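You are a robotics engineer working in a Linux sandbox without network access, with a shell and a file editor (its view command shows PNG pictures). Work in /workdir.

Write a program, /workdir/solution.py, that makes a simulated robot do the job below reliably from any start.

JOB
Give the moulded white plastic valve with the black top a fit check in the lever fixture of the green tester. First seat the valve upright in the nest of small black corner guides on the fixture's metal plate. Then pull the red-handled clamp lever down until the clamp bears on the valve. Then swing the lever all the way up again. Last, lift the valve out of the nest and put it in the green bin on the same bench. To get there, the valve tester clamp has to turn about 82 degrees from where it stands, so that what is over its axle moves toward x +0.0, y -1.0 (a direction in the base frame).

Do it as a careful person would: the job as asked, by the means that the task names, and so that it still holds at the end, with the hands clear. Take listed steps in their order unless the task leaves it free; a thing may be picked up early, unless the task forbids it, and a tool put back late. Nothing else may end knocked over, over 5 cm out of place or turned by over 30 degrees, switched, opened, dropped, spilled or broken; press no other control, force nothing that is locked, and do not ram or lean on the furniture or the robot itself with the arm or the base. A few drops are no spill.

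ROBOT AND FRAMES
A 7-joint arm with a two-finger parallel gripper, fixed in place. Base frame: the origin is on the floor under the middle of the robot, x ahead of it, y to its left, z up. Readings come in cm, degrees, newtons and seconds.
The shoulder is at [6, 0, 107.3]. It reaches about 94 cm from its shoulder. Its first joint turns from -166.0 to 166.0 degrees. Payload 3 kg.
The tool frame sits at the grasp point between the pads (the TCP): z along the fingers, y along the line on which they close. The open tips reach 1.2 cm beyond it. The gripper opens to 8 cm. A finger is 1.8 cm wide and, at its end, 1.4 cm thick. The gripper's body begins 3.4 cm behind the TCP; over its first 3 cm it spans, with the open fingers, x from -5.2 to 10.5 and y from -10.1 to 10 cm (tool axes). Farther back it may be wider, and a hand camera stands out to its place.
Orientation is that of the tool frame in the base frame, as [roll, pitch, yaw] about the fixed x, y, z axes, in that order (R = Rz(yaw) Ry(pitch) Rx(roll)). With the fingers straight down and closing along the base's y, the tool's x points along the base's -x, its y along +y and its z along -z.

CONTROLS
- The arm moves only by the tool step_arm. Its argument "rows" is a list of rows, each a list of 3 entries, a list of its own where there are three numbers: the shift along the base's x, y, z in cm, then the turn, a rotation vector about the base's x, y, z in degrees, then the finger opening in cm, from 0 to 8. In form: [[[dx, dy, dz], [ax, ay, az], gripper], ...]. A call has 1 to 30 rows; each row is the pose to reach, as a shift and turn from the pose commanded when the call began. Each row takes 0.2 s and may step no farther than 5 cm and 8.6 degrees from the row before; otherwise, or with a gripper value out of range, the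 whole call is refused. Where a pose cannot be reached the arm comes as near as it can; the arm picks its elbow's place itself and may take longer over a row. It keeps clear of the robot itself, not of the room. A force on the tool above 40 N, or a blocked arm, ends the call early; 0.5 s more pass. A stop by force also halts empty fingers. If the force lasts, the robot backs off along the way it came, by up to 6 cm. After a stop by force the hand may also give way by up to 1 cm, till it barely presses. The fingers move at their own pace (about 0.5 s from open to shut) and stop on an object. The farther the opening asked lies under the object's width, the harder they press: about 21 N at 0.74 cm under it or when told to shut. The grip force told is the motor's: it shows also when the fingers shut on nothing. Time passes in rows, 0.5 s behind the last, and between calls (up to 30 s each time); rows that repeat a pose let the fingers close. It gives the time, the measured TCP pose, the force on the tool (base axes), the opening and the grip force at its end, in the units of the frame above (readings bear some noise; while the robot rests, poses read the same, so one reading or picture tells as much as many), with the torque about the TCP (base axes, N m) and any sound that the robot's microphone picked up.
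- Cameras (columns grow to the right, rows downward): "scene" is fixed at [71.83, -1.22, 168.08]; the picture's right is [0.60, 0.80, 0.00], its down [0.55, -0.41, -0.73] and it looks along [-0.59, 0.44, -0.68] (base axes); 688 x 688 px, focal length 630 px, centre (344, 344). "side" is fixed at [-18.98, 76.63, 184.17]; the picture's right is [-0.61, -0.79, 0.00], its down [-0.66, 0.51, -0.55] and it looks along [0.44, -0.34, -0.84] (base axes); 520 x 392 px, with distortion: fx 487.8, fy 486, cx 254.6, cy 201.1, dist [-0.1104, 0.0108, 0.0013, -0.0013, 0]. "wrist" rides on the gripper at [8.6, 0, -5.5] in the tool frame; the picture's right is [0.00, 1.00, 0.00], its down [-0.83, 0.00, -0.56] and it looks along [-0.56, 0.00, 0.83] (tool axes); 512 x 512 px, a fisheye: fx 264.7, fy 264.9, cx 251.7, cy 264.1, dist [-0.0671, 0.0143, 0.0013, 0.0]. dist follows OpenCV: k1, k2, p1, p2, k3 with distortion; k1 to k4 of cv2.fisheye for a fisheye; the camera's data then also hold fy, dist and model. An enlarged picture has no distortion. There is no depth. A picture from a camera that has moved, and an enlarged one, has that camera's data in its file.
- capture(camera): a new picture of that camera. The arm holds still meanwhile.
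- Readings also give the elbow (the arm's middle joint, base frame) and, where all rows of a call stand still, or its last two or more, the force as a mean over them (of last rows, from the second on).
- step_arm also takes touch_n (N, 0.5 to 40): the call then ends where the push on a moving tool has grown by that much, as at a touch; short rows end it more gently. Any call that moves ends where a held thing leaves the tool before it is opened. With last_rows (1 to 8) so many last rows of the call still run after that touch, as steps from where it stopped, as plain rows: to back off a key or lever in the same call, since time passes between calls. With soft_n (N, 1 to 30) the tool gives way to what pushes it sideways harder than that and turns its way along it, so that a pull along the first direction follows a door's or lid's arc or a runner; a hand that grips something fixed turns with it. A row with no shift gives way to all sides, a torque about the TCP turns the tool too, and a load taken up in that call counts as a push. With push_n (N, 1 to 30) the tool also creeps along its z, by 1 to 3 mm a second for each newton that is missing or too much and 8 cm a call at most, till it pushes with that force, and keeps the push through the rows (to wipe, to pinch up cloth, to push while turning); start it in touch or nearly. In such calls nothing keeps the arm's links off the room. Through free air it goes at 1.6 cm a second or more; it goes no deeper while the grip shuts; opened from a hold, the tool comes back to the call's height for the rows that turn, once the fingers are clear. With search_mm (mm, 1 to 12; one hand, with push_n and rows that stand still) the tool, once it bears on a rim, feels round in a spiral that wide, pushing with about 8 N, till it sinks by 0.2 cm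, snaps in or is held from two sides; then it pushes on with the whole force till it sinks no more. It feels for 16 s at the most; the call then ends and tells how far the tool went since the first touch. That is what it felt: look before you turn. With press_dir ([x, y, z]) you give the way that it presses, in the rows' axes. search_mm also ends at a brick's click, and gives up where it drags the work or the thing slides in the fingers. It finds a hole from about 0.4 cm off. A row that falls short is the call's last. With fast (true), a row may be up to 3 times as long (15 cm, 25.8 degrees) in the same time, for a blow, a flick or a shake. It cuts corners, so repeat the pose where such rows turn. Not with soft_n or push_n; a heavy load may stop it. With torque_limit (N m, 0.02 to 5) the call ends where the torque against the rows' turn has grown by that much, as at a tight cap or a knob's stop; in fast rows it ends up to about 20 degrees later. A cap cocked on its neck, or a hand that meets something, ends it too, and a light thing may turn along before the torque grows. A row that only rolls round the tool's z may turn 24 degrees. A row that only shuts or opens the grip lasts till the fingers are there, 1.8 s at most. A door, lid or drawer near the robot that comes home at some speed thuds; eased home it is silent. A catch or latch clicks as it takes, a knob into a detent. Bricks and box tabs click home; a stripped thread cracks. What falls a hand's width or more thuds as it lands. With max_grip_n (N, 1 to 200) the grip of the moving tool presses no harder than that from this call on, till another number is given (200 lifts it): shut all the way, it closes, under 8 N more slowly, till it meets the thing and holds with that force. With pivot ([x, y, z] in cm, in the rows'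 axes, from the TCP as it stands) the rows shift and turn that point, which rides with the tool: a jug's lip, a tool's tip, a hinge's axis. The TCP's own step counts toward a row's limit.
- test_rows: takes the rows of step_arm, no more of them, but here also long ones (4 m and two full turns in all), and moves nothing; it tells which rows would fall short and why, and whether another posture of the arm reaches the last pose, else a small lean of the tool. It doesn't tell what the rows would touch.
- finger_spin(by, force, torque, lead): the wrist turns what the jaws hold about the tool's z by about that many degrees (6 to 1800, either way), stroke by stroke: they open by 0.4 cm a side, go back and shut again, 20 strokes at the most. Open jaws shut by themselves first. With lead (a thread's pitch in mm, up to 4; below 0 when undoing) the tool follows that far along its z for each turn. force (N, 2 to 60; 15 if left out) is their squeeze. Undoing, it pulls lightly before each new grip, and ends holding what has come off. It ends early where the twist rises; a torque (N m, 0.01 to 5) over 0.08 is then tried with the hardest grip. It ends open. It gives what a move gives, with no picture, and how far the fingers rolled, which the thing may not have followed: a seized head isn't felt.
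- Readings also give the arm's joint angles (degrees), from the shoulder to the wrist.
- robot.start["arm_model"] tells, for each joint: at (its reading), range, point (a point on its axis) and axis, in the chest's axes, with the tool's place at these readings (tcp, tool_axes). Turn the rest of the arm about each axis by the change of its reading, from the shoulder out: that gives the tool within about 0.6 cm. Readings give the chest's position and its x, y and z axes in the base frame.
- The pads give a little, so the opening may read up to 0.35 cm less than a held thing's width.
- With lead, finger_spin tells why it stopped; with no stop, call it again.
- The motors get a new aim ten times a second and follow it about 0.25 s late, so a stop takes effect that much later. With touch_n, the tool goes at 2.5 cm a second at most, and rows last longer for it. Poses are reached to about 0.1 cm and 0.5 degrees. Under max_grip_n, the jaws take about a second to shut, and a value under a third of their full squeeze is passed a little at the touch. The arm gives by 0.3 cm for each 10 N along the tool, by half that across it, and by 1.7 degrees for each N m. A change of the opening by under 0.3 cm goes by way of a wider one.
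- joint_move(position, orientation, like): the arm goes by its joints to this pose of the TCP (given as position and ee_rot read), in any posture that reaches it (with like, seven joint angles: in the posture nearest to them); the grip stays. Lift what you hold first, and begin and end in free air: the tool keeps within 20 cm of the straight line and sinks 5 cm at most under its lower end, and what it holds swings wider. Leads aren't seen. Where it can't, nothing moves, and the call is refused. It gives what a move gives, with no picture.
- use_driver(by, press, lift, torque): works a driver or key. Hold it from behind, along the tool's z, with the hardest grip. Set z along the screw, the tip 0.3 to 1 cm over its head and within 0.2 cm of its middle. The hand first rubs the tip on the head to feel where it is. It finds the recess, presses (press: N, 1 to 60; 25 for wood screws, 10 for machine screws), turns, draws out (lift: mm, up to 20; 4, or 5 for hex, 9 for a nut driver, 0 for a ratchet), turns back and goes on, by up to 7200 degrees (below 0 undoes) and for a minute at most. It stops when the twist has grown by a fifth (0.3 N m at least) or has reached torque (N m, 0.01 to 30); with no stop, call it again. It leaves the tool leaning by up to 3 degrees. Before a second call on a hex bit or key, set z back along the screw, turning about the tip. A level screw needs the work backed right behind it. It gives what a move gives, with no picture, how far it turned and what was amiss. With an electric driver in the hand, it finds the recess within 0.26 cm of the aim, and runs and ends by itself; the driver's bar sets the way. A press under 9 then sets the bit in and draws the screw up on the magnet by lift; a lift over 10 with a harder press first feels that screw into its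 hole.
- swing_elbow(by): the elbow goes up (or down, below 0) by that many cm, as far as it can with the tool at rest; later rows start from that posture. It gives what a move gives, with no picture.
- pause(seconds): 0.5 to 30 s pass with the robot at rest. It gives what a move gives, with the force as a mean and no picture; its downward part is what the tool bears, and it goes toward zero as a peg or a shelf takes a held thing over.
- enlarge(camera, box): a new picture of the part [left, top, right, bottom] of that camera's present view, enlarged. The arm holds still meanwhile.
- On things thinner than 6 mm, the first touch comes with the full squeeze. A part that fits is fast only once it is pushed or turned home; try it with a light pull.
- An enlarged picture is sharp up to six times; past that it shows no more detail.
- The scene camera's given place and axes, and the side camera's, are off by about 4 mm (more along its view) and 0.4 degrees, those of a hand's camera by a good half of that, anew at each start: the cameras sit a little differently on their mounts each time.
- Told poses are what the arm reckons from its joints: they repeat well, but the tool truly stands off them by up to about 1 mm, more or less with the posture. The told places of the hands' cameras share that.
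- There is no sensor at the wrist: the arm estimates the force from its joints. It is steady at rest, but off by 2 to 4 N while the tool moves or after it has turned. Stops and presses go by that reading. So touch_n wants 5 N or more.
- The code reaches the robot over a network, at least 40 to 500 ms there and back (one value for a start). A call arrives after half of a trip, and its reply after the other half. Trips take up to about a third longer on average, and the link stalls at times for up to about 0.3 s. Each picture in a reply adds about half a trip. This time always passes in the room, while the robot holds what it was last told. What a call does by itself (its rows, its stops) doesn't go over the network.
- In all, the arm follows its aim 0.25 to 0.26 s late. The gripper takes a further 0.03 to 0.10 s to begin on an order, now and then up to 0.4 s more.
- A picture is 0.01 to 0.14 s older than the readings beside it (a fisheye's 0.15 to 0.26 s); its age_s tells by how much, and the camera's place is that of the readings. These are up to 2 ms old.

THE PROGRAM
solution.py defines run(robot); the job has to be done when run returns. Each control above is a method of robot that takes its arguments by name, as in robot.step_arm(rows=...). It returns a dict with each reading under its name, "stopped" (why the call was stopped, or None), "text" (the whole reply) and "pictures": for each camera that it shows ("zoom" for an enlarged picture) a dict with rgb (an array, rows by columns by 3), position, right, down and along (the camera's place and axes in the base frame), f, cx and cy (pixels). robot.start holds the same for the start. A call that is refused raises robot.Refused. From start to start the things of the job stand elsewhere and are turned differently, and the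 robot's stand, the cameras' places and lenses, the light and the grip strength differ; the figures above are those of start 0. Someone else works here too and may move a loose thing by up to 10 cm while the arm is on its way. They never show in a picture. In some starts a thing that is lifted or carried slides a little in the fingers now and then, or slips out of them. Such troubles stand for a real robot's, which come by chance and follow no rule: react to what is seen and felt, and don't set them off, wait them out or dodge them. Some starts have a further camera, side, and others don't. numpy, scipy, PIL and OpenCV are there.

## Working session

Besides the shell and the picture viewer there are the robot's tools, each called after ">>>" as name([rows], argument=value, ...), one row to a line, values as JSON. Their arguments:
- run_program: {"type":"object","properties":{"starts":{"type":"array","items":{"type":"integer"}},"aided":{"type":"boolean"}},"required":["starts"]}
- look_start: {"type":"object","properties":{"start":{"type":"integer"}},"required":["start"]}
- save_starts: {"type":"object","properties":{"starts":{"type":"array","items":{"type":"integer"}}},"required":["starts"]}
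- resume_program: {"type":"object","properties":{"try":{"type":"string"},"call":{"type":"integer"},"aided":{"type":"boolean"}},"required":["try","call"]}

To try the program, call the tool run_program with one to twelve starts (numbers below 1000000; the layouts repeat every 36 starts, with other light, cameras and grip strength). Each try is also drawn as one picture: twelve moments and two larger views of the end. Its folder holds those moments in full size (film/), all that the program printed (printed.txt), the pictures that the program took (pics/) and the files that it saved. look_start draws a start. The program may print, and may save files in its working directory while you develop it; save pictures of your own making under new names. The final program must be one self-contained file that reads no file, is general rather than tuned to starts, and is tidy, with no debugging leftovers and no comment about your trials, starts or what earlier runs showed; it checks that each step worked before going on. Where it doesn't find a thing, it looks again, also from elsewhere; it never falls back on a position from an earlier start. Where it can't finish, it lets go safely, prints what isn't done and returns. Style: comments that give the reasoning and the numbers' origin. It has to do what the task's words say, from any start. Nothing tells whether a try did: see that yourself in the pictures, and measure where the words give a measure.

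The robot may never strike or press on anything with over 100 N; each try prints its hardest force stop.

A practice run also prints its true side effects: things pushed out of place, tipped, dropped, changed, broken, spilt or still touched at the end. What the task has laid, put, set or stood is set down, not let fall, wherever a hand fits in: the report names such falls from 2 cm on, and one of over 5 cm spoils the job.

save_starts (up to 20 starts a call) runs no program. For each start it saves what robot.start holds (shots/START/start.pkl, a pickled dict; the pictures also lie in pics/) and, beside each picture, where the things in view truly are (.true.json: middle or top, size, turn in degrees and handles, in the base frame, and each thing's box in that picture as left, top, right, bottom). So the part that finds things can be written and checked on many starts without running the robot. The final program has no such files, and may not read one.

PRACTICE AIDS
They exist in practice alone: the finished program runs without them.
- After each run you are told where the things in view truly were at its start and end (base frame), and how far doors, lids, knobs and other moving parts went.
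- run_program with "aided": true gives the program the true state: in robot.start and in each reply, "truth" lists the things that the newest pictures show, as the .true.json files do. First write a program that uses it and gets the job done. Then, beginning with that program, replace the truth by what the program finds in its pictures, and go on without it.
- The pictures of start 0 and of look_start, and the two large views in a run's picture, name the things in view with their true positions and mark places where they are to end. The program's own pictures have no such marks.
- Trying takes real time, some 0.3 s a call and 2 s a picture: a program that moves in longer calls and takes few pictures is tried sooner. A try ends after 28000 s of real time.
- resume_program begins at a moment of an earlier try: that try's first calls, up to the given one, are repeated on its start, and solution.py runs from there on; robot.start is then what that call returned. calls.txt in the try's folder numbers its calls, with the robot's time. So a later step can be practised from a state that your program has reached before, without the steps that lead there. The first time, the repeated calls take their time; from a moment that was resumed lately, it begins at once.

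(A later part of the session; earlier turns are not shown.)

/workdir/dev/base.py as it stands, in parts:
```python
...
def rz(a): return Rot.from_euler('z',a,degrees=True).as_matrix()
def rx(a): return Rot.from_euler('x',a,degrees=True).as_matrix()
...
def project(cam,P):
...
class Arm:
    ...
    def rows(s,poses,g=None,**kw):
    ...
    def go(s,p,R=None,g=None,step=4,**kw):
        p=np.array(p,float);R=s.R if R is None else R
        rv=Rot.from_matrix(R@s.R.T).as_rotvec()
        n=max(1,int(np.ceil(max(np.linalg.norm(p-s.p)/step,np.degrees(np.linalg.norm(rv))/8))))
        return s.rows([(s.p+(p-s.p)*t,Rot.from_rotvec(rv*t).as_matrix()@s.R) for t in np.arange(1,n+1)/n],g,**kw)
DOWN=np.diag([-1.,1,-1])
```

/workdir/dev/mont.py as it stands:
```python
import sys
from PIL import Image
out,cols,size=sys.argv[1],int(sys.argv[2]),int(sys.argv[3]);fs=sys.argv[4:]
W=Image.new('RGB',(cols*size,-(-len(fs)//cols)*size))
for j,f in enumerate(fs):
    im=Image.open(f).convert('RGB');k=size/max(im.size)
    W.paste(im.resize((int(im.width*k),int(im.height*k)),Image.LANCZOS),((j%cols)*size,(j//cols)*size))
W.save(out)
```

>>> run_program(starts=[24], aided=true)

```text
start 24: the program ran to its end; ended at 36 s after 34 calls; force stops 0; side effects: none; picture: runs/004_start24/film.png
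truly, at the start (base frame, cm): solenoid valve middle [28.0, 43.4, 88.3], turned 37.0 degrees; valve tester nest top [20.0, 68.0, 87.0], turned 0.0 degrees; valve tester clamp middle [20.0, 74.5, 106.8], turned to 85.0 degrees (shut -3.0, open 85.0); parts bin middle [54.8, 40.8, 88.0], turned 55.0 degrees
truly, at the end (base frame, cm): solenoid valve middle [28.0, 43.4, 88.3], turned 37.0 degrees; valve tester nest top [20.0, 68.0, 87.0], turned 0.0 degrees; valve tester clamp middle [20.0, 74.5, 106.8], turned to 85.0 degrees (shut -3.0, open 85.0); parts bin middle [54.8, 40.8, 88.0], turned 55.0 degrees; valve tester power switch middle [36.7, 59.9, 95.0], turned to 90.0 degrees (shut 0.0, open 90.0); valve tester air dial middle [44.5, 59.9, 95.0], turned to 0.0 degrees (shut 0.0, open 120.0); hose cuff middle [6.0, 38.5, 87.7], turned 90.0 degrees; valve tester right sealing cup middle [27.0, 68.0, 88.7], slid to -0.0 (shut 0.0, open 2.6); valve tester start button middle [52.3, 60.4, 95.0], slid to -0.0 (shut 0.0, open 0.4); valve tester left sealing cup middle [13.0, 68.0, 88.7], slid to -0.0 (shut 0.0, open 2.6); valve bench top drawer middle [31.0, 52.3, 67.3], slid to 0.0 (shut 0.0, open 38.2)
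truly, parts that move: valve tester clamp turns from -3 (shut) to 85 (open) degrees: 85 at the start, 85 to 85 on the way, 85 at the end; valve tester power switch turns from 0 (shut) to 90 (open) degrees: 90 at the start, 90 to 90 on the way, 90 at the end; valve tester air dial turns from 0 (shut) to 120 (open) degrees: 0 at the start, 0 to 0 on the way, 0 at the end; valve tester left sealing cup slides from 0 (shut) to 26 (open) mm: -0 at the start, -0 to -0 on the way, -0 at the end; valve tester right sealing cup slides from 0 (shut) to 26 (open) mm: -0 at the start, -0 to -0 on the way, -0 at the end; valve tester start button slides from 0 (shut) to 4 (open) mm: -0 at the start, -0 to -0 on the way, -0 at the end; valve bench top drawer slides from 0 (shut) to 382 (open) mm: 0 at the start, 0 to 0 on the way, 0 at the end; solder station heat knob turns from 0 (shut) to 270 (open) degrees: 0 at the start, 0 to 0 on the way, 0 at the end
clock: 16.6
position: [-2.03, 72.94, 111.08]
ee_rot: [-180.0, 20.0, 179.8]
contact_force: [0.7, 0.7, 1.8]
wrist_torque: [-0.09, 0.05, 0.02]
width: 7.99
grip_force: 0.1
joint angles: [116.6, 43.0, -27.5, 54.3, -1.5, 88.2, 95.7]
elbow: [-2.62, 25.71, 125.39]
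joints allow a turn about the tool's z of: [30.0, -310.0]
chest position: [-0.01, 0.02, 107.31]
chest axes: [[1.0, 0.0, 0.0], [0.0, 1.0, 0.0001], [0.0, -0.0001, 1.0]]
```

```bash
cd /workdir; ls runs/004_start24/pics/*.png;  python3 dev/mont.py /tmp/a.png 4 500 $(ls runs/004_start24/pics/*zoom*.png)
```

```text
runs/004_start24/pics/000_scene.png
runs/004_start24/pics/000_side.png
runs/004_start24/pics/000_wrist.png
runs/004_start24/pics/001_zoom.png
runs/004_start24/pics/006_zoom.png
runs/004_start24/pics/009_wrist.png
runs/004_start24/pics/010_zoom.png
runs/004_start24/pics/014_wrist.png
runs/004_start24/pics/015_zoom.png
runs/004_start24/pics/019_wrist.png
runs/004_start24/pics/020_zoom.png
runs/004_start24/pics/025_wrist.png
runs/004_start24/pics/026_zoom.png
runs/004_start24/pics/031_wrist.png
runs/004_start24/pics/032_zoom.png
runs/004_start24/pics/038_wrist.png
runs/004_start24/pics/039_zoom.png
```

View /tmp/a.png

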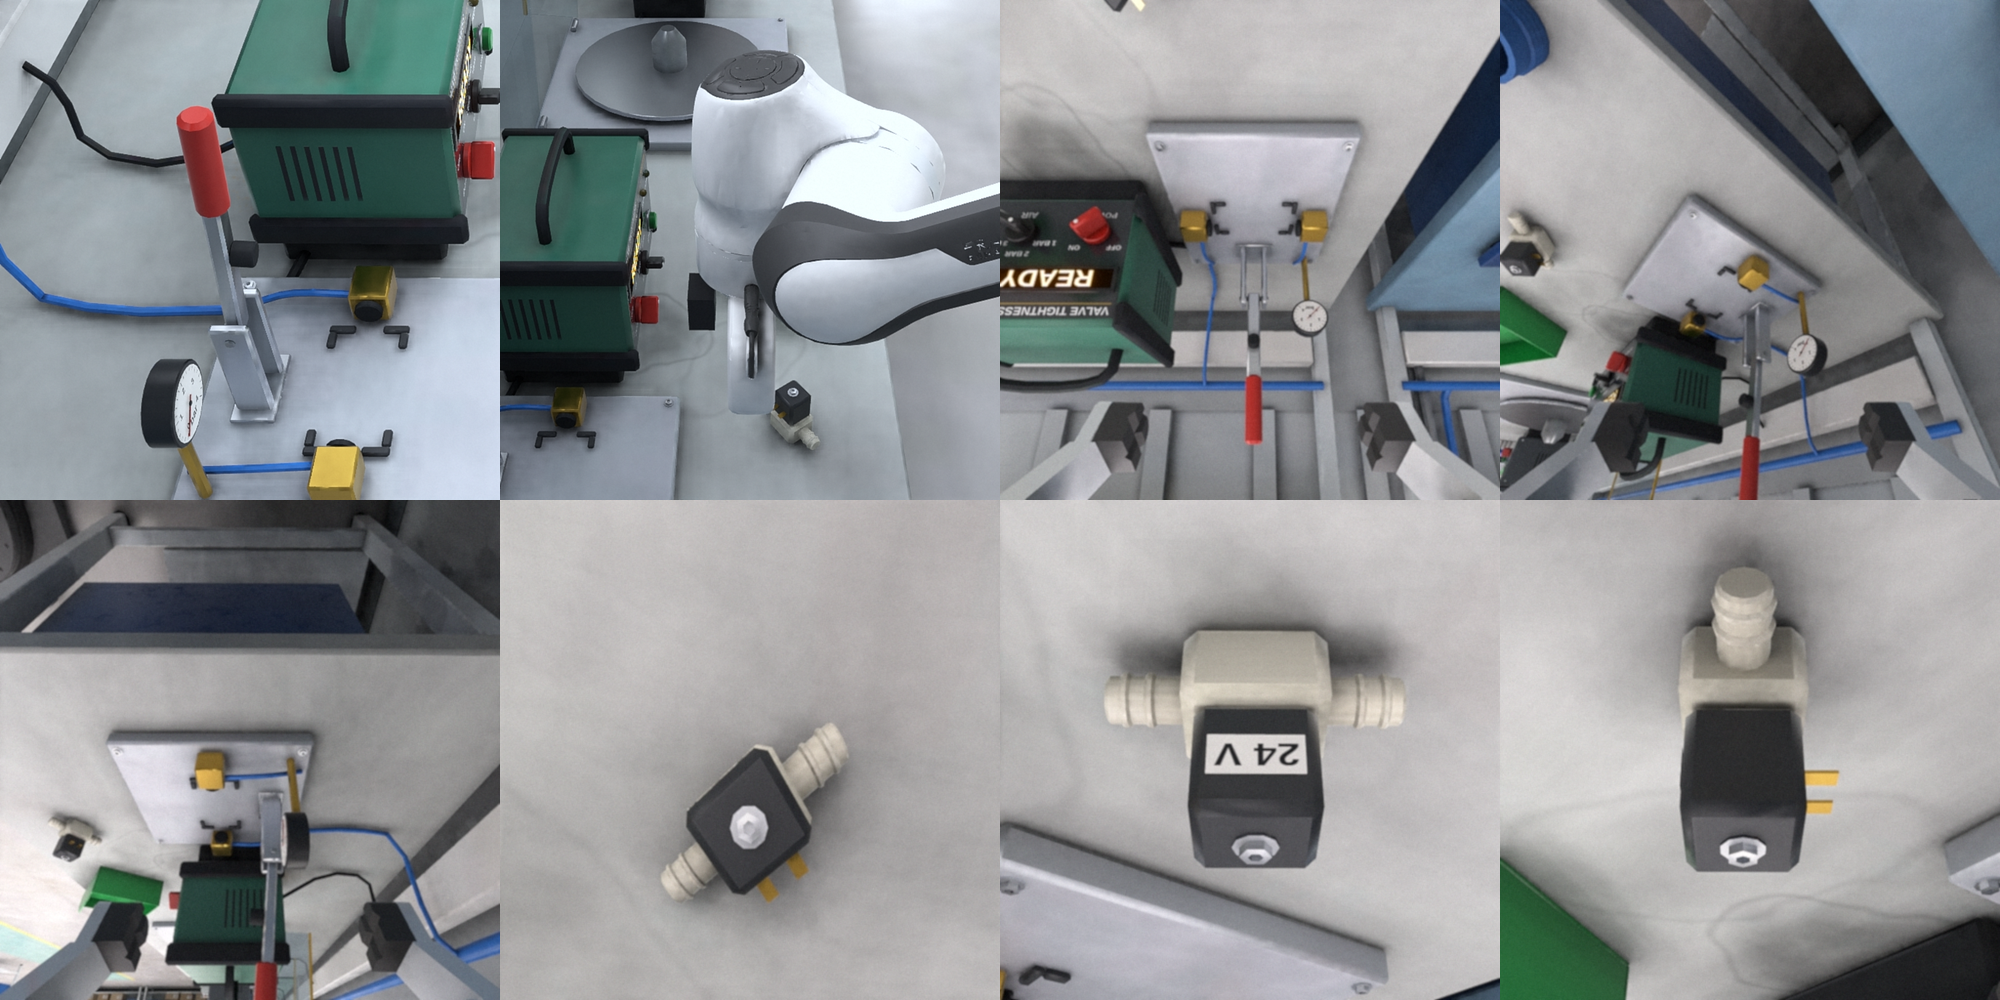

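```bash
cd /workdir; cat > dev/tools.py <<'E'
import sys,json,numpy as np,cv2
sys.path.insert(0,'/workdir/dev')
from base import *
def load(path):
    path=path.replace('.png','')
    c=json.load(open(path+'.json'));c={k:(np.array(v) if isinstance(v,list) else v) for k,v in c.items()}
    c['rgb']=cv2.imread(path+'.png')[:,:,::-1].copy();return c
def rect(cam,O,U,V,ur,vr,px=30,grid=1):
    us=np.arange(ur[0],ur[1],1/px)+.5/px;vs=np.arange(vr[1],vr[0],-1/px)-.5/px
    uu,vv=np.meshgrid(us,vs);P=np.array(O)+uu.reshape(-1,1)*np.array(U)+vv.reshape(-1,1)*np.array(V)
    q=(project(cam,P)-0.5).astype(np.float32)
    im=cv2.remap(cam['rgb'],q[:,0].reshape(uu.shape),q[:,1].reshape(uu.shape),cv2.INTER_CUBIC)
    ov=im.copy()
    for u in np.arange(np.ceil(ur[0]/grid)*grid,ur[1],grid):
        x=int((u-ur[0])*px);cv2.line(ov,(x,0),(x,im.shape[0]),(255,0,255),1)
    for v in np.arange(np.ceil(vr[0]/grid)*grid,vr[1],grid):
        y=int((vr[1]-v)*px);cv2.line(ov,(0,y),(im.shape[1],y),(255,0,255),1)
    im=cv2.addWeighted(im,.65,ov,.35,0)
    for u in np.arange(np.ceil(ur[0]/grid)*grid,ur[1],grid):
        cv2.putText(im,'%g'%u,(int((u-ur[0])*px)-5,12),0,.35,(255,0,0),1)
    for v in np.arange(np.ceil(vr[0]/grid)*grid,vr[1],grid):
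        cv2.putText(im,'%g'%v,(0,int((vr[1]-v)*px)+4),0,.35,(255,0,0),1)
    return im
def save(path,*ims):
    h=max(i.shape[0] for i in ims)
    cv2.imwrite(path,np.hstack([np.pad(i,((0,h-i.shape[0]),(0,4),(0,0))) for i in ims])[:,:,::-1])
E
python3 - <<'E'
import sys;sys.path.insert(0,'dev')
from tools import *
P='runs/004_start24/pics/'
N=np.array([20,68,0.])
a=rect(load(P+'001_zoom'),N,[0,1,0],[0,0,1],(-6,12),(85,120),28)
b=rect(load(P+'006_zoom'),N,[0,1,0],[0,0,1],(-34,-8),(103,138),28)
c=rect(load(P+'010_zoom'),N+[0,6.5,0],[1,0,0],[0,0,1],(-12,14),(85,120),28)
save('/tmp/a.png',a,b,c)
P='runs/003_start2/pics/'
N=np.array([58.7,37.5,87.5]);F=rz(-45)
a=rect(load(P+'011_zoom'),N,F[:,0],F[:,1],(-8,8),(-5,8),60)
b=rect(load(P+'006_wrist'),N-[0,0,.5],F[:,0],F[:,1],(-14,14),(-14,14),32)
save('/tmp/b.png',a,b)
E
```

```text
(no output)
```

View /tmp/a.png

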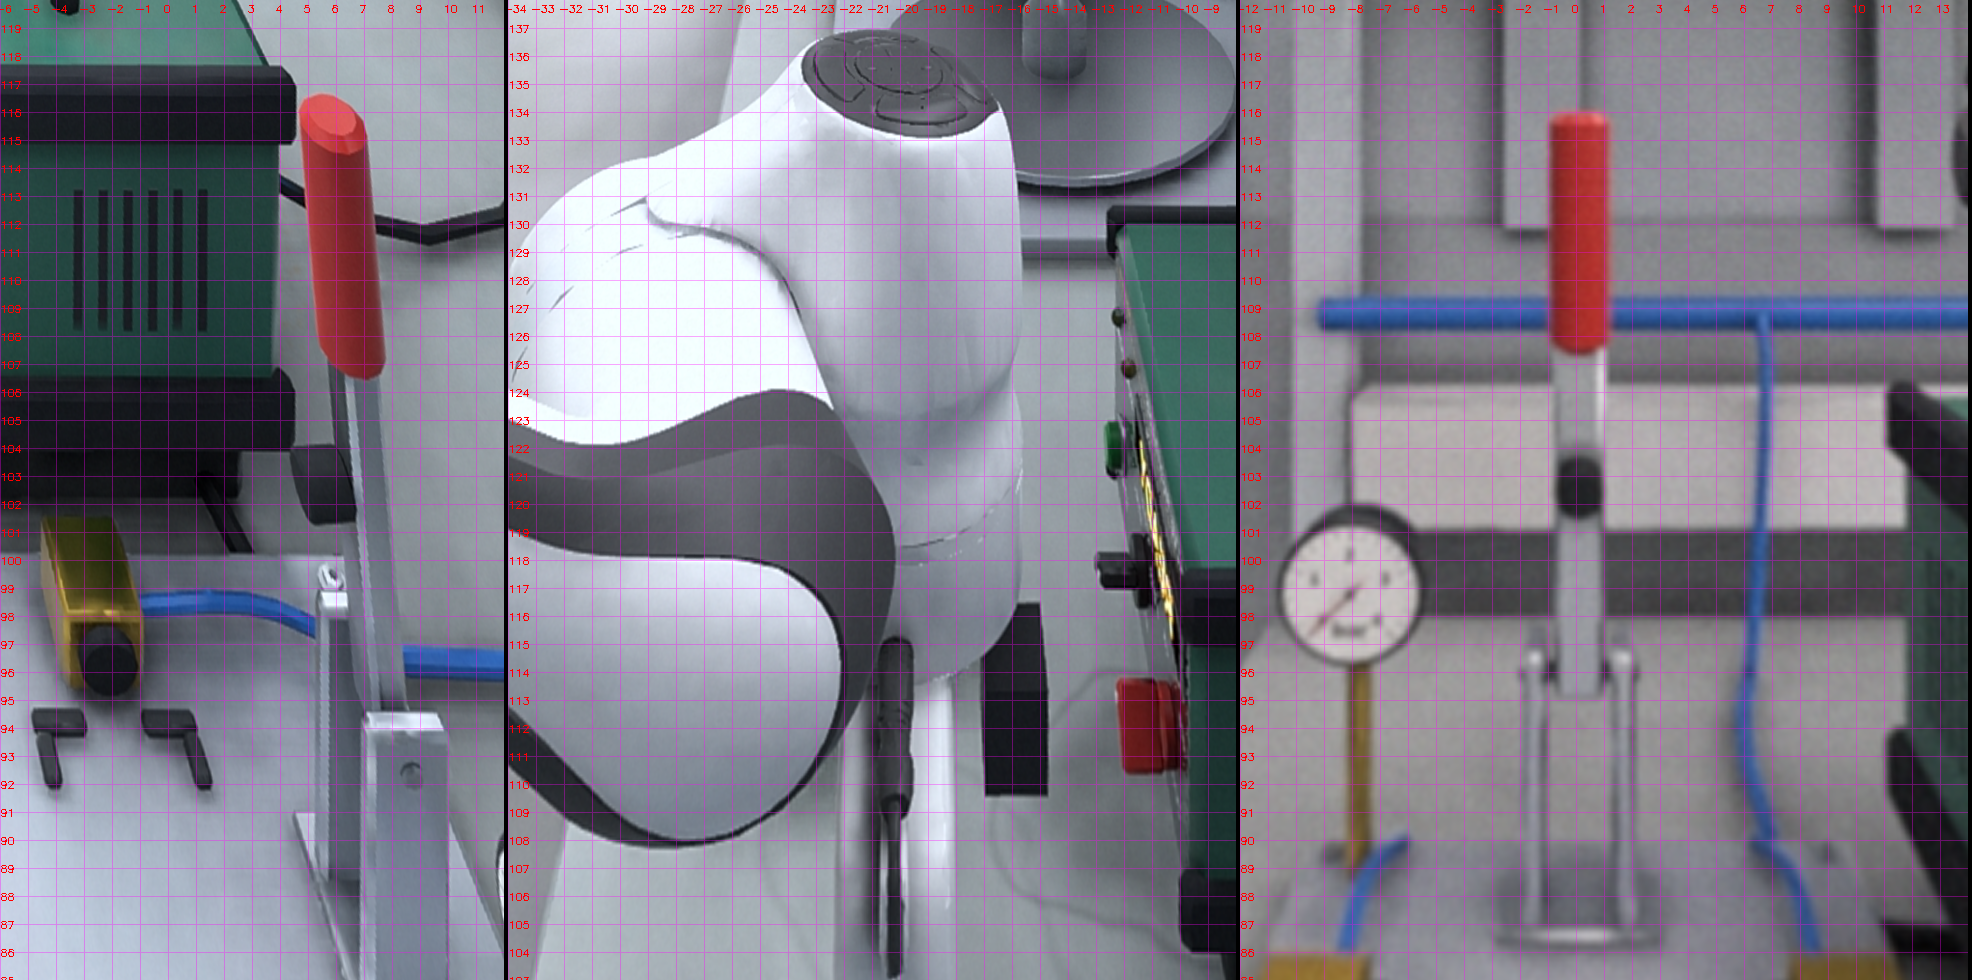

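View /tmp/b.png

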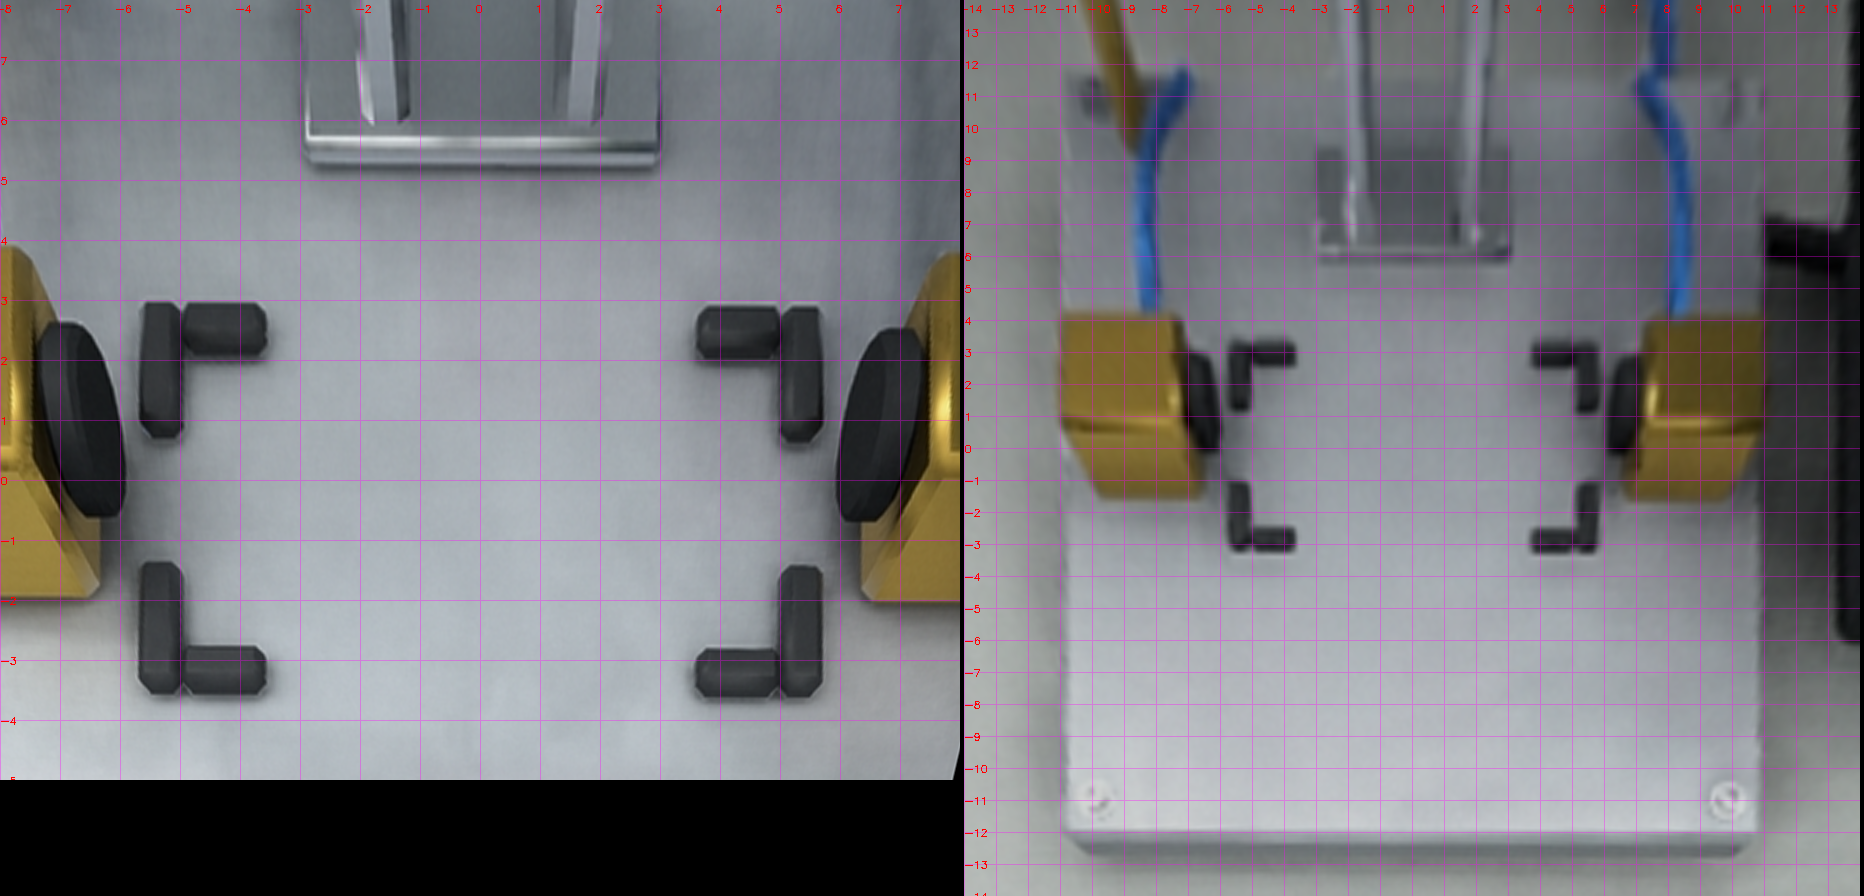

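```bash
cd /workdir; python3 - <<'E'
import sys;sys.path.insert(0,'dev')
from tools import *
P='runs/004_start24/pics/'
V=np.array([28.0,43.4,85]);G=rz(37)
a=rect(load(P+'026_zoom'),V+[0,0,6.1],G[:,0],G[:,1],(-4,4),(-3.5,3.5),80,.5)
b=rect(load(P+'032_zoom'),V-1.5*G[:,1],G[:,0],[0,0,1],(-4.5,4.5),(-1,9),80,.5)
c=rect(load(P+'039_zoom'),V+1.6*G[:,0],G[:,1],[0,0,1],(-3.5,3.5),(-3,9),80,.5)
save('/tmp/a.png',a,b,c)
for k in ('026','032','039'): print(G.T@(load(P+k+'_zoom')['position']-V))
E
```

```text
[-0.4013614  -0.59909017 22.81      ]
[ -0.02380362 -14.00598206  14.57      ]
[-13.98444534  -0.18024581  14.55      ]
```

View /tmp/a.png

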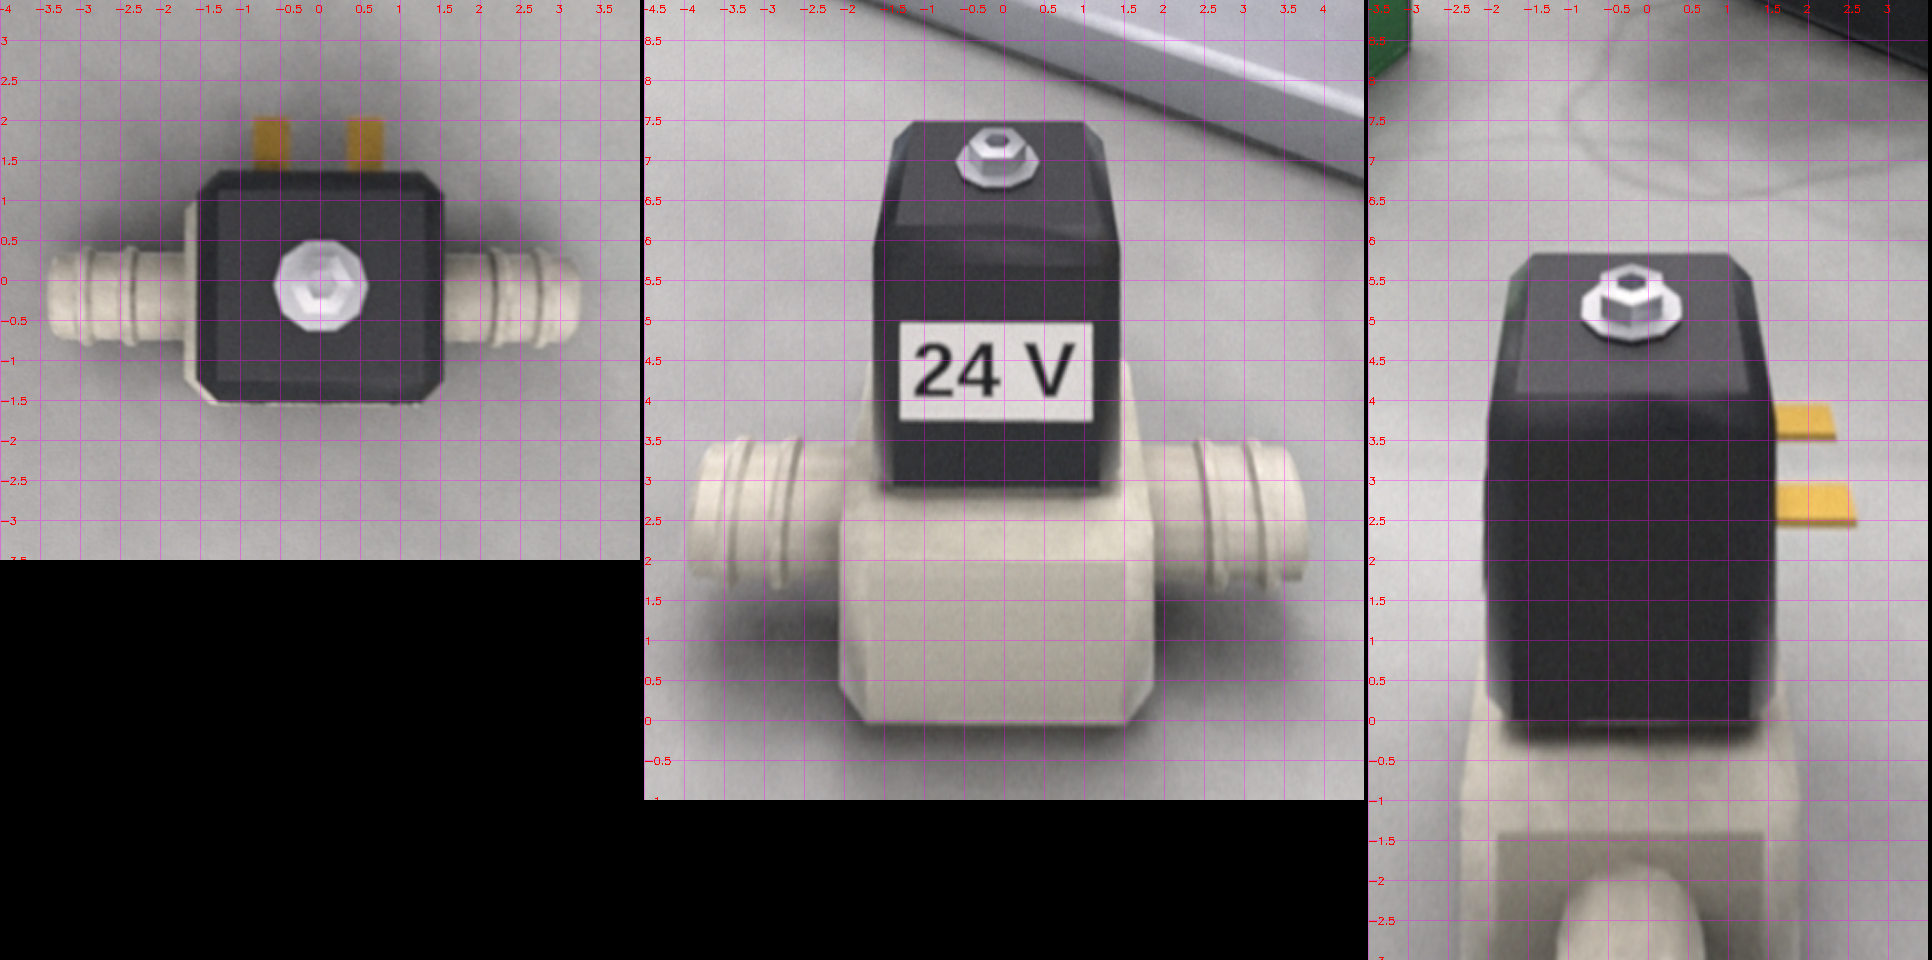

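```bash
cd /workdir; cat dev/base.py > solution.py; cat >> solution.py <<'E'
def hand(yaw,lean): return rz(yaw)@rx(lean)@rz(90)@DOWN
def show(A,tag,F=np.eye(3)):
    l=A.last;print(tag,l['clock'],l['position'],'F',np.round(F.T@l['contact_force'],1),'T',np.round(F.T@l['wrist_torque'],2),'w',l['width'],l['grip_force'],l['stopped'],[x for x in l['text'].split('\n') if 'sound' in x or 'hear' in x])
def lever(A):
    r=A.r.capture(camera='scene')
    print({t['name']:(t.get('now'),t.get('centre'),t.get('yaw'),t.get('tilt')) for t in r['truth'] if t['name'] in('valve tester clamp','solenoid valve')})
def run(robot):
    T={t['name']:t for t in robot.start['truth']}
    A=Arm(robot)
    n=T['valve tester nest'];N=np.array(n['top']);fy=n['yaw'];F=rz(fy)
    v=np.array(T['solenoid valve']['centre'])-[0,0,3.3];vy=T['solenoid valve']['yaw']
    b=np.array(T['parts bin']['centre'])-[0,0,3]
    rad=np.degrees(np.arctan2(v[1],v[0]-6))-90
    yaw=rad+(vy-rad+90)%180-90
    L=14;G=4.8
    A.go([v[0],v[1],A.p[2]],hand(yaw,0))
    A.go(v+[0,0,12],hand(yaw,L),g=6);show(A,'above')
    robot.capture(camera='wrist')
    A.go(v+[0,0,G],step=2);show(A,'down')
    A.rows([(A.p,A.R)],g=0);show(A,'grip')
    robot.capture(camera='wrist')
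    A.go(v+[0,0,G+8],step=2);show(A,'lift')
    robot.capture(camera='wrist')
    A.go(N+F@[0,-8,G+5],hand(fy,L),step=3);show(A,'front')
    A.go(N+F@[0,0,G+1.5],step=2);show(A,'over')
    robot.capture(camera='wrist')
    A.go(N+F@[0,0,G-0.5],step=.3,touch_n=6);show(A,'touch')
    A.rows([(A.p,A.R)],g=6);show(A,'open')
    A.go(N+F@[0,-1,G+4],step=2)
    A.go(N+F@[0,-8,G+8],step=3)
    robot.capture(camera='wrist');lever(A)
    piv=N+F@[0,7.5,8.8];r=18.3
    def pose(a):
        return piv+F@[0,-r*np.cos(np.radians(a)),r*np.sin(np.radians(a))],hand(fy,30+(85-a)/82*12)
    p,R=pose(85)
    A.go(p-R[:,2]*6+F@[0,-6,-2],R);show(A,'pre')
    A.go(p-R[:,2]*5,R,g=5);show(A,'pre')
    robot.capture(camera='wrist')
    A.go(p,R,step=2);show(A,'at')
    A.rows([(A.p,A.R)],g=0);show(A,'grip',F)
    robot.capture(camera='wrist')
    a=85
    for e in (75,60,45,30,15,8):
        A.rows([pose(x) for x in np.linspace(a,e,5)[1:]]);a=e;show(A,'arc %g'%e,F)
    lever(A);robot.capture(camera='wrist')
    for e in np.arange(6,-3,-1.):
        A.rows([pose(e)]*3);a=e;show(A,'arc %g'%e,F)
        if A.last['contact_force'][2]>15: break
    lever(A);robot.capture(camera='wrist')
    for e in (8,30,60,80,83,84,85,86,87,88):
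        A.rows([pose(x) for x in np.linspace(a,e,6)[1:]]);a=e;show(A,'arc %g'%e,F)
    A.rows([pose(85)]*2)
    A.rows([(A.p,A.R)],g=5);show(A,'open')
    A.go(p-R[:,2]*5,R);lever(A)
    A.go(N+F@[0,-10,G+10],hand(fy,L),g=6)
    A.go(N+F@[0,-1,G+4],step=3)
    A.go(N+F@[0,0,G],step=2)
    A.rows([(A.p,A.R)],g=0);show(A,'grip')
    A.go(N+F@[0,0,G+2],step=1)
    A.go(N+F@[0,-12,G+7],step=3)
    A.go(b+[0,0,G+9],step=3)
    robot.capture(camera='wrist')
    A.go(b+[0,0,G+2],step=3)
    A.go(b+[0,0,G-0.2],step=.3,touch_n=6);show(A,'touch')
    A.rows([(A.p,A.R)],g=6);show(A,'open')
    A.go(b+[0,0,20]);robot.capture(camera='wrist')
E
```

```text
(no output)
```

>>> run_program(starts=[24], aided=true)

```text
start 24: the program ran to its end; ended at 82 s after 69 calls; force stops 0; side effects: none; picture: runs/005_start24/film.png
truly, at the start (base frame, cm): solenoid valve middle [28.0, 43.4, 88.3], turned 37.0 degrees; valve tester nest top [20.0, 68.0, 87.0], turned 0.0 degrees; valve tester clamp middle [20.0, 74.5, 106.8], turned to 85.0 degrees (shut -3.0, open 85.0); parts bin middle [54.8, 40.8, 88.0], turned 55.0 degrees
truly, at the end (base frame, cm): solenoid valve middle [20.0, 65.1, 90.3], turned 0.0 degrees; valve tester nest top [20.0, 68.0, 87.0], turned 0.0 degrees; valve tester clamp middle [20.0, 74.4, 106.8], turned to 84.9 degrees (shut -3.0, open 85.0); parts bin middle [54.8, 40.8, 88.0], turned 55.0 degrees; valve tester start button middle [52.3, 60.4, 95.0], slid to -0.0 (shut 0.0, open 0.4); valve tester air dial middle [44.5, 59.9, 95.0], turned to 0.0 degrees (shut 0.0, open 120.0); valve tester power switch middle [36.7, 59.9, 95.0], turned to 90.0 degrees (shut 0.0, open 90.0); valve tester right sealing cup middle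 [27.0, 68.0, 88.7], slid to -0.0 (shut 0.0, open 2.6)
truly, parts that move: valve tester clamp turns from -3 (shut) to 85 (open) degrees: 85 at the start, -1.8 to 85 on the way, 84.9 at the end; valve tester power switch turns from 0 (shut) to 90 (open) degrees: 90 at the start, 90 to 90 on the way, 90 at the end; valve tester air dial turns from 0 (shut) to 120 (open) degrees: 0 at the start, 0 to 0 on the way, 0 at the end; valve tester right sealing cup slides from 0 (shut) to 26 (open) mm: -0 at the start, -0 to -0 on the way, -0 at the end; valve tester start button slides from 0 (shut) to 4 (open) mm: -0 at the start, -0 to -0 on the way, -0 at the end; valve tester left sealing cup slides from 0 (shut) to 26 (open) mm: -0 at the start, -0 to -0 on the way, -0 at the end; valve bench top drawer slides from 0 (shut) to 382 (open) mm: 0 at the start, 0 to 0 on the way, 0 at the end; valve bench middle drawer slides from 0 (shut) to 382 (open) mm: 0 at the start, 0 to 0 on the way, 0 at the end
2.18 40.3 None []
{'solenoid valve': (None, [20.0, 65.0, 90.3], 0.0, 0), 'valve tester clamp': (8.3, [20.0, 64.6, 97.4], None, None)}
arc 6 36.3 [19.99, 57.35, 97.88] F [ 0.9 -1.7  1.6] T [0.15 0.24 0.36] w 2.18 39.9 None []
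arc 5 37.5 [20.0, 57.33, 97.65] F [0.6 0.9 2.4] T [0.07 0.2  0.33] w 2.18 39.7 None []
arc 4 38.6 [20.0, 57.29, 97.25] F [-0.2  2.3  2. ] T [0.09 0.23 0.32] w 2.18 40.0 None []
arc 3 39.8 [20.02, 57.27, 96.9] F [-1.   2.   1.4] T [0.06 0.14 0.24] w 2.18 40.3 None []
arc 2 41.0 [19.98, 57.25, 96.71] F [-1.2 -1.8  2.4] T [0.22 0.02 0.22] w 2.18 39.5 None []
arc 1 42.1 [20.01, 57.26, 96.35] F [-1.2 -2.   2.8] T [0.26 0.13 0.15] w 2.18 40.7 None []
arc 0 43.3 [20.0, 57.25, 96.06] F [-1.1 -1.4  2.5] T [0.21 0.14 0.19] w 2.18 39.9 None []
arc -1 44.5 [20.0, 57.26, 95.57] F [-1.2 -0.5  1.8] T [0.14 0.39 0.25] w 2.18 40.3 None []
arc -2 45.7 [20.0, 57.26, 95.39] F [-1.9 -2.   2.7] T [0.31 0.23 0.28] w 2.18 39.6 None []
{'solenoid valve': (None, [20.0, 65.0, 90.3], 0.0, 0), 'valve tester clamp': (-1.8, [20.0, 64.5, 95.4], None, None)}
arc 8 47.5 [20.01, 57.38, 98.09] F [ 2.6  3.9 -1.9] T [-0.21  0.2   0.08] w 2.18 40.0 None []
arc 30 49.2 [20.01, 59.6, 104.88] F [ 1.  -1.4  0.2] T [-0.08  0.25  0.39] w 2.18 40.5 None []
arc 60 50.7 [20.02, 66.33, 111.65] F [ 0.7 -4.1 -0.2] T [-0.17 -0.19 -0.1 ] w 2.2 40.0 None []
arc 80 52.3 [20.03, 72.3, 113.84] F [ 1.  -3.2 -1.4] T [0.11 0.04 0.19] w 2.18 39.6 None []
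arc 83 53.9 [20.02, 73.21, 113.98] F [ 1.3 -3.3  1. ] T [-0.11  0.09  0.37] w 2.18 40.3 None []
arc 84 55.4 [20.03, 73.54, 114.0] F [ 0.5 -3.5 -0.7] T [ 0.11 -0.17 -0.25] w 2.18 39.7 None []
arc 85 57.0 [20.03, 73.88, 114.06] F [ 1.  -4.2  1.6] T [-0.07  0.25  0.07] w 2.18 40.0 None []
arc 86 58.5 [20.03, 73.91, 114.06] F [ -1.1 -14.3   0.7] T [ 0.2  -0.14 -0.24] w 2.18 40.0 None []
arc 87 60.1 [20.03, 73.92, 114.06] F [ -1.4 -25.5   0.9] T [0.46 0.21 0.2 ] w 2.18 39.8 None []
arc 88 61.7 [20.03, 73.92, 114.06] F [ -3.1 -37.5   1.6] T [ 0.25 -0.05 -0.05] w 2.18 39.8 None []
open 63.6 [20.03, 73.9, 114.06] F [ 0.3 -1.5  1.5] T [0.09 0.02 0.11] w 4.99 0.0 None []
{'solenoid valve': (None, [20.0, 65.0, 90.3], 0.0, 0), 'valve tester clamp': (84.9, [20.0, 74.4, 106.8], None, None)}
grip 70.1 [19.96, 67.99, 91.8] F [ 1.2 -2.7  3.3] T [0.39 0.08 0.16] w 0.0 31.1 None []
touch 79.4 [54.78, 40.85, 89.63] F [ 0.8  0.5 -0.3] T [-0.09 -0.05  0.09] w 0.0 31.5 None []
open 80.6 [54.77, 40.84, 89.61] F [ 0.6 -0.1 -0.2] T [-0.06 -0.07  0.09] w 6.03 0.1 None []
```

```bash
cd /workdir; head -22 runs/005_start24/printed.txt; python3 dev/mont.py /tmp/a.png 4 480 $(ls runs/005_start24/pics/*wrist*.png | tail -n +2)
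```

```text
above 6.4 [28.02, 43.41, 96.98] F [1.2 2.7 2.3] T [-0.42 -0.21  0.21] w 5.99 0.1 None []
down 7.9 [28.02, 43.43, 89.76] F [0.  2.1 3.4] T [-0.11 -0.29  0.17] w 5.99 0.0 None []
grip 9.3 [28.03, 43.43, 89.77] F [0.  2.6 2.6] T [-0.21 -0.3   0.17] w 3.19 40.2 None []
lift 10.8 [27.97, 43.37, 97.78] F [-0.7  2.2 -1.5] T [-0.21 -0.44  0.03] w 3.19 40.1 None []
front 12.9 [20.0, 60.03, 96.81] F [ 0.1  2.4 -0.4] T [-0.19 -0.28  0.13] w 3.19 40.2 None []
STOP clock: 15.3
position: [19.99, 67.94, 93.29]
ee_rot: [179.9, 14.1, -90.1]
contact_force: [-1.7, 2.3, 1.3]
wrist_torque: [-0.32, -0.36, -0.02]
width: 0.0
grip_force: 30.6
joint angles: [66.3, 28.6, 12.7, 104.8, -4.9, 33.6, -9.4]
elbow: [13.32, 21.09, 131.22]
joints allow a turn about the tool's z of: [160.0, -230.0]
chest position: [-0.01, 0.03, 107.31]
chest axes: [[1.0, 0.0, 0.0], [0.0, 1.0, 0.0], [0.0, 0.0, 1.0]]
stopped in row 5: the held thing left the tool; the commanded pose is now the measured one
over 15.3 [19.99, 67.94, 93.29] F [-1.7  2.3  1.3] T [-0.32 -0.36 -0.02] w 0.0 30.6 stopped in row 5: the held thing left the tool; the commanded pose is now the measured one []
touch 17.4 [19.97, 68.0, 91.31] F [1.8 0.  3.5] T [-0.06  0.29  0.19] w 0.0 30.8 None []
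open 18.4 [19.97, 67.99, 91.32] F [ 1.8 -0.7  3.7] T [0.   0.27 0.17] w 5.99 0.0 None []
{'solenoid valve': (None, [20.0, 65.0, 90.3], 0.0, 0), 'valve tester clamp': (85.0, [20.0, 74.5, 106.8], None, None)}
```

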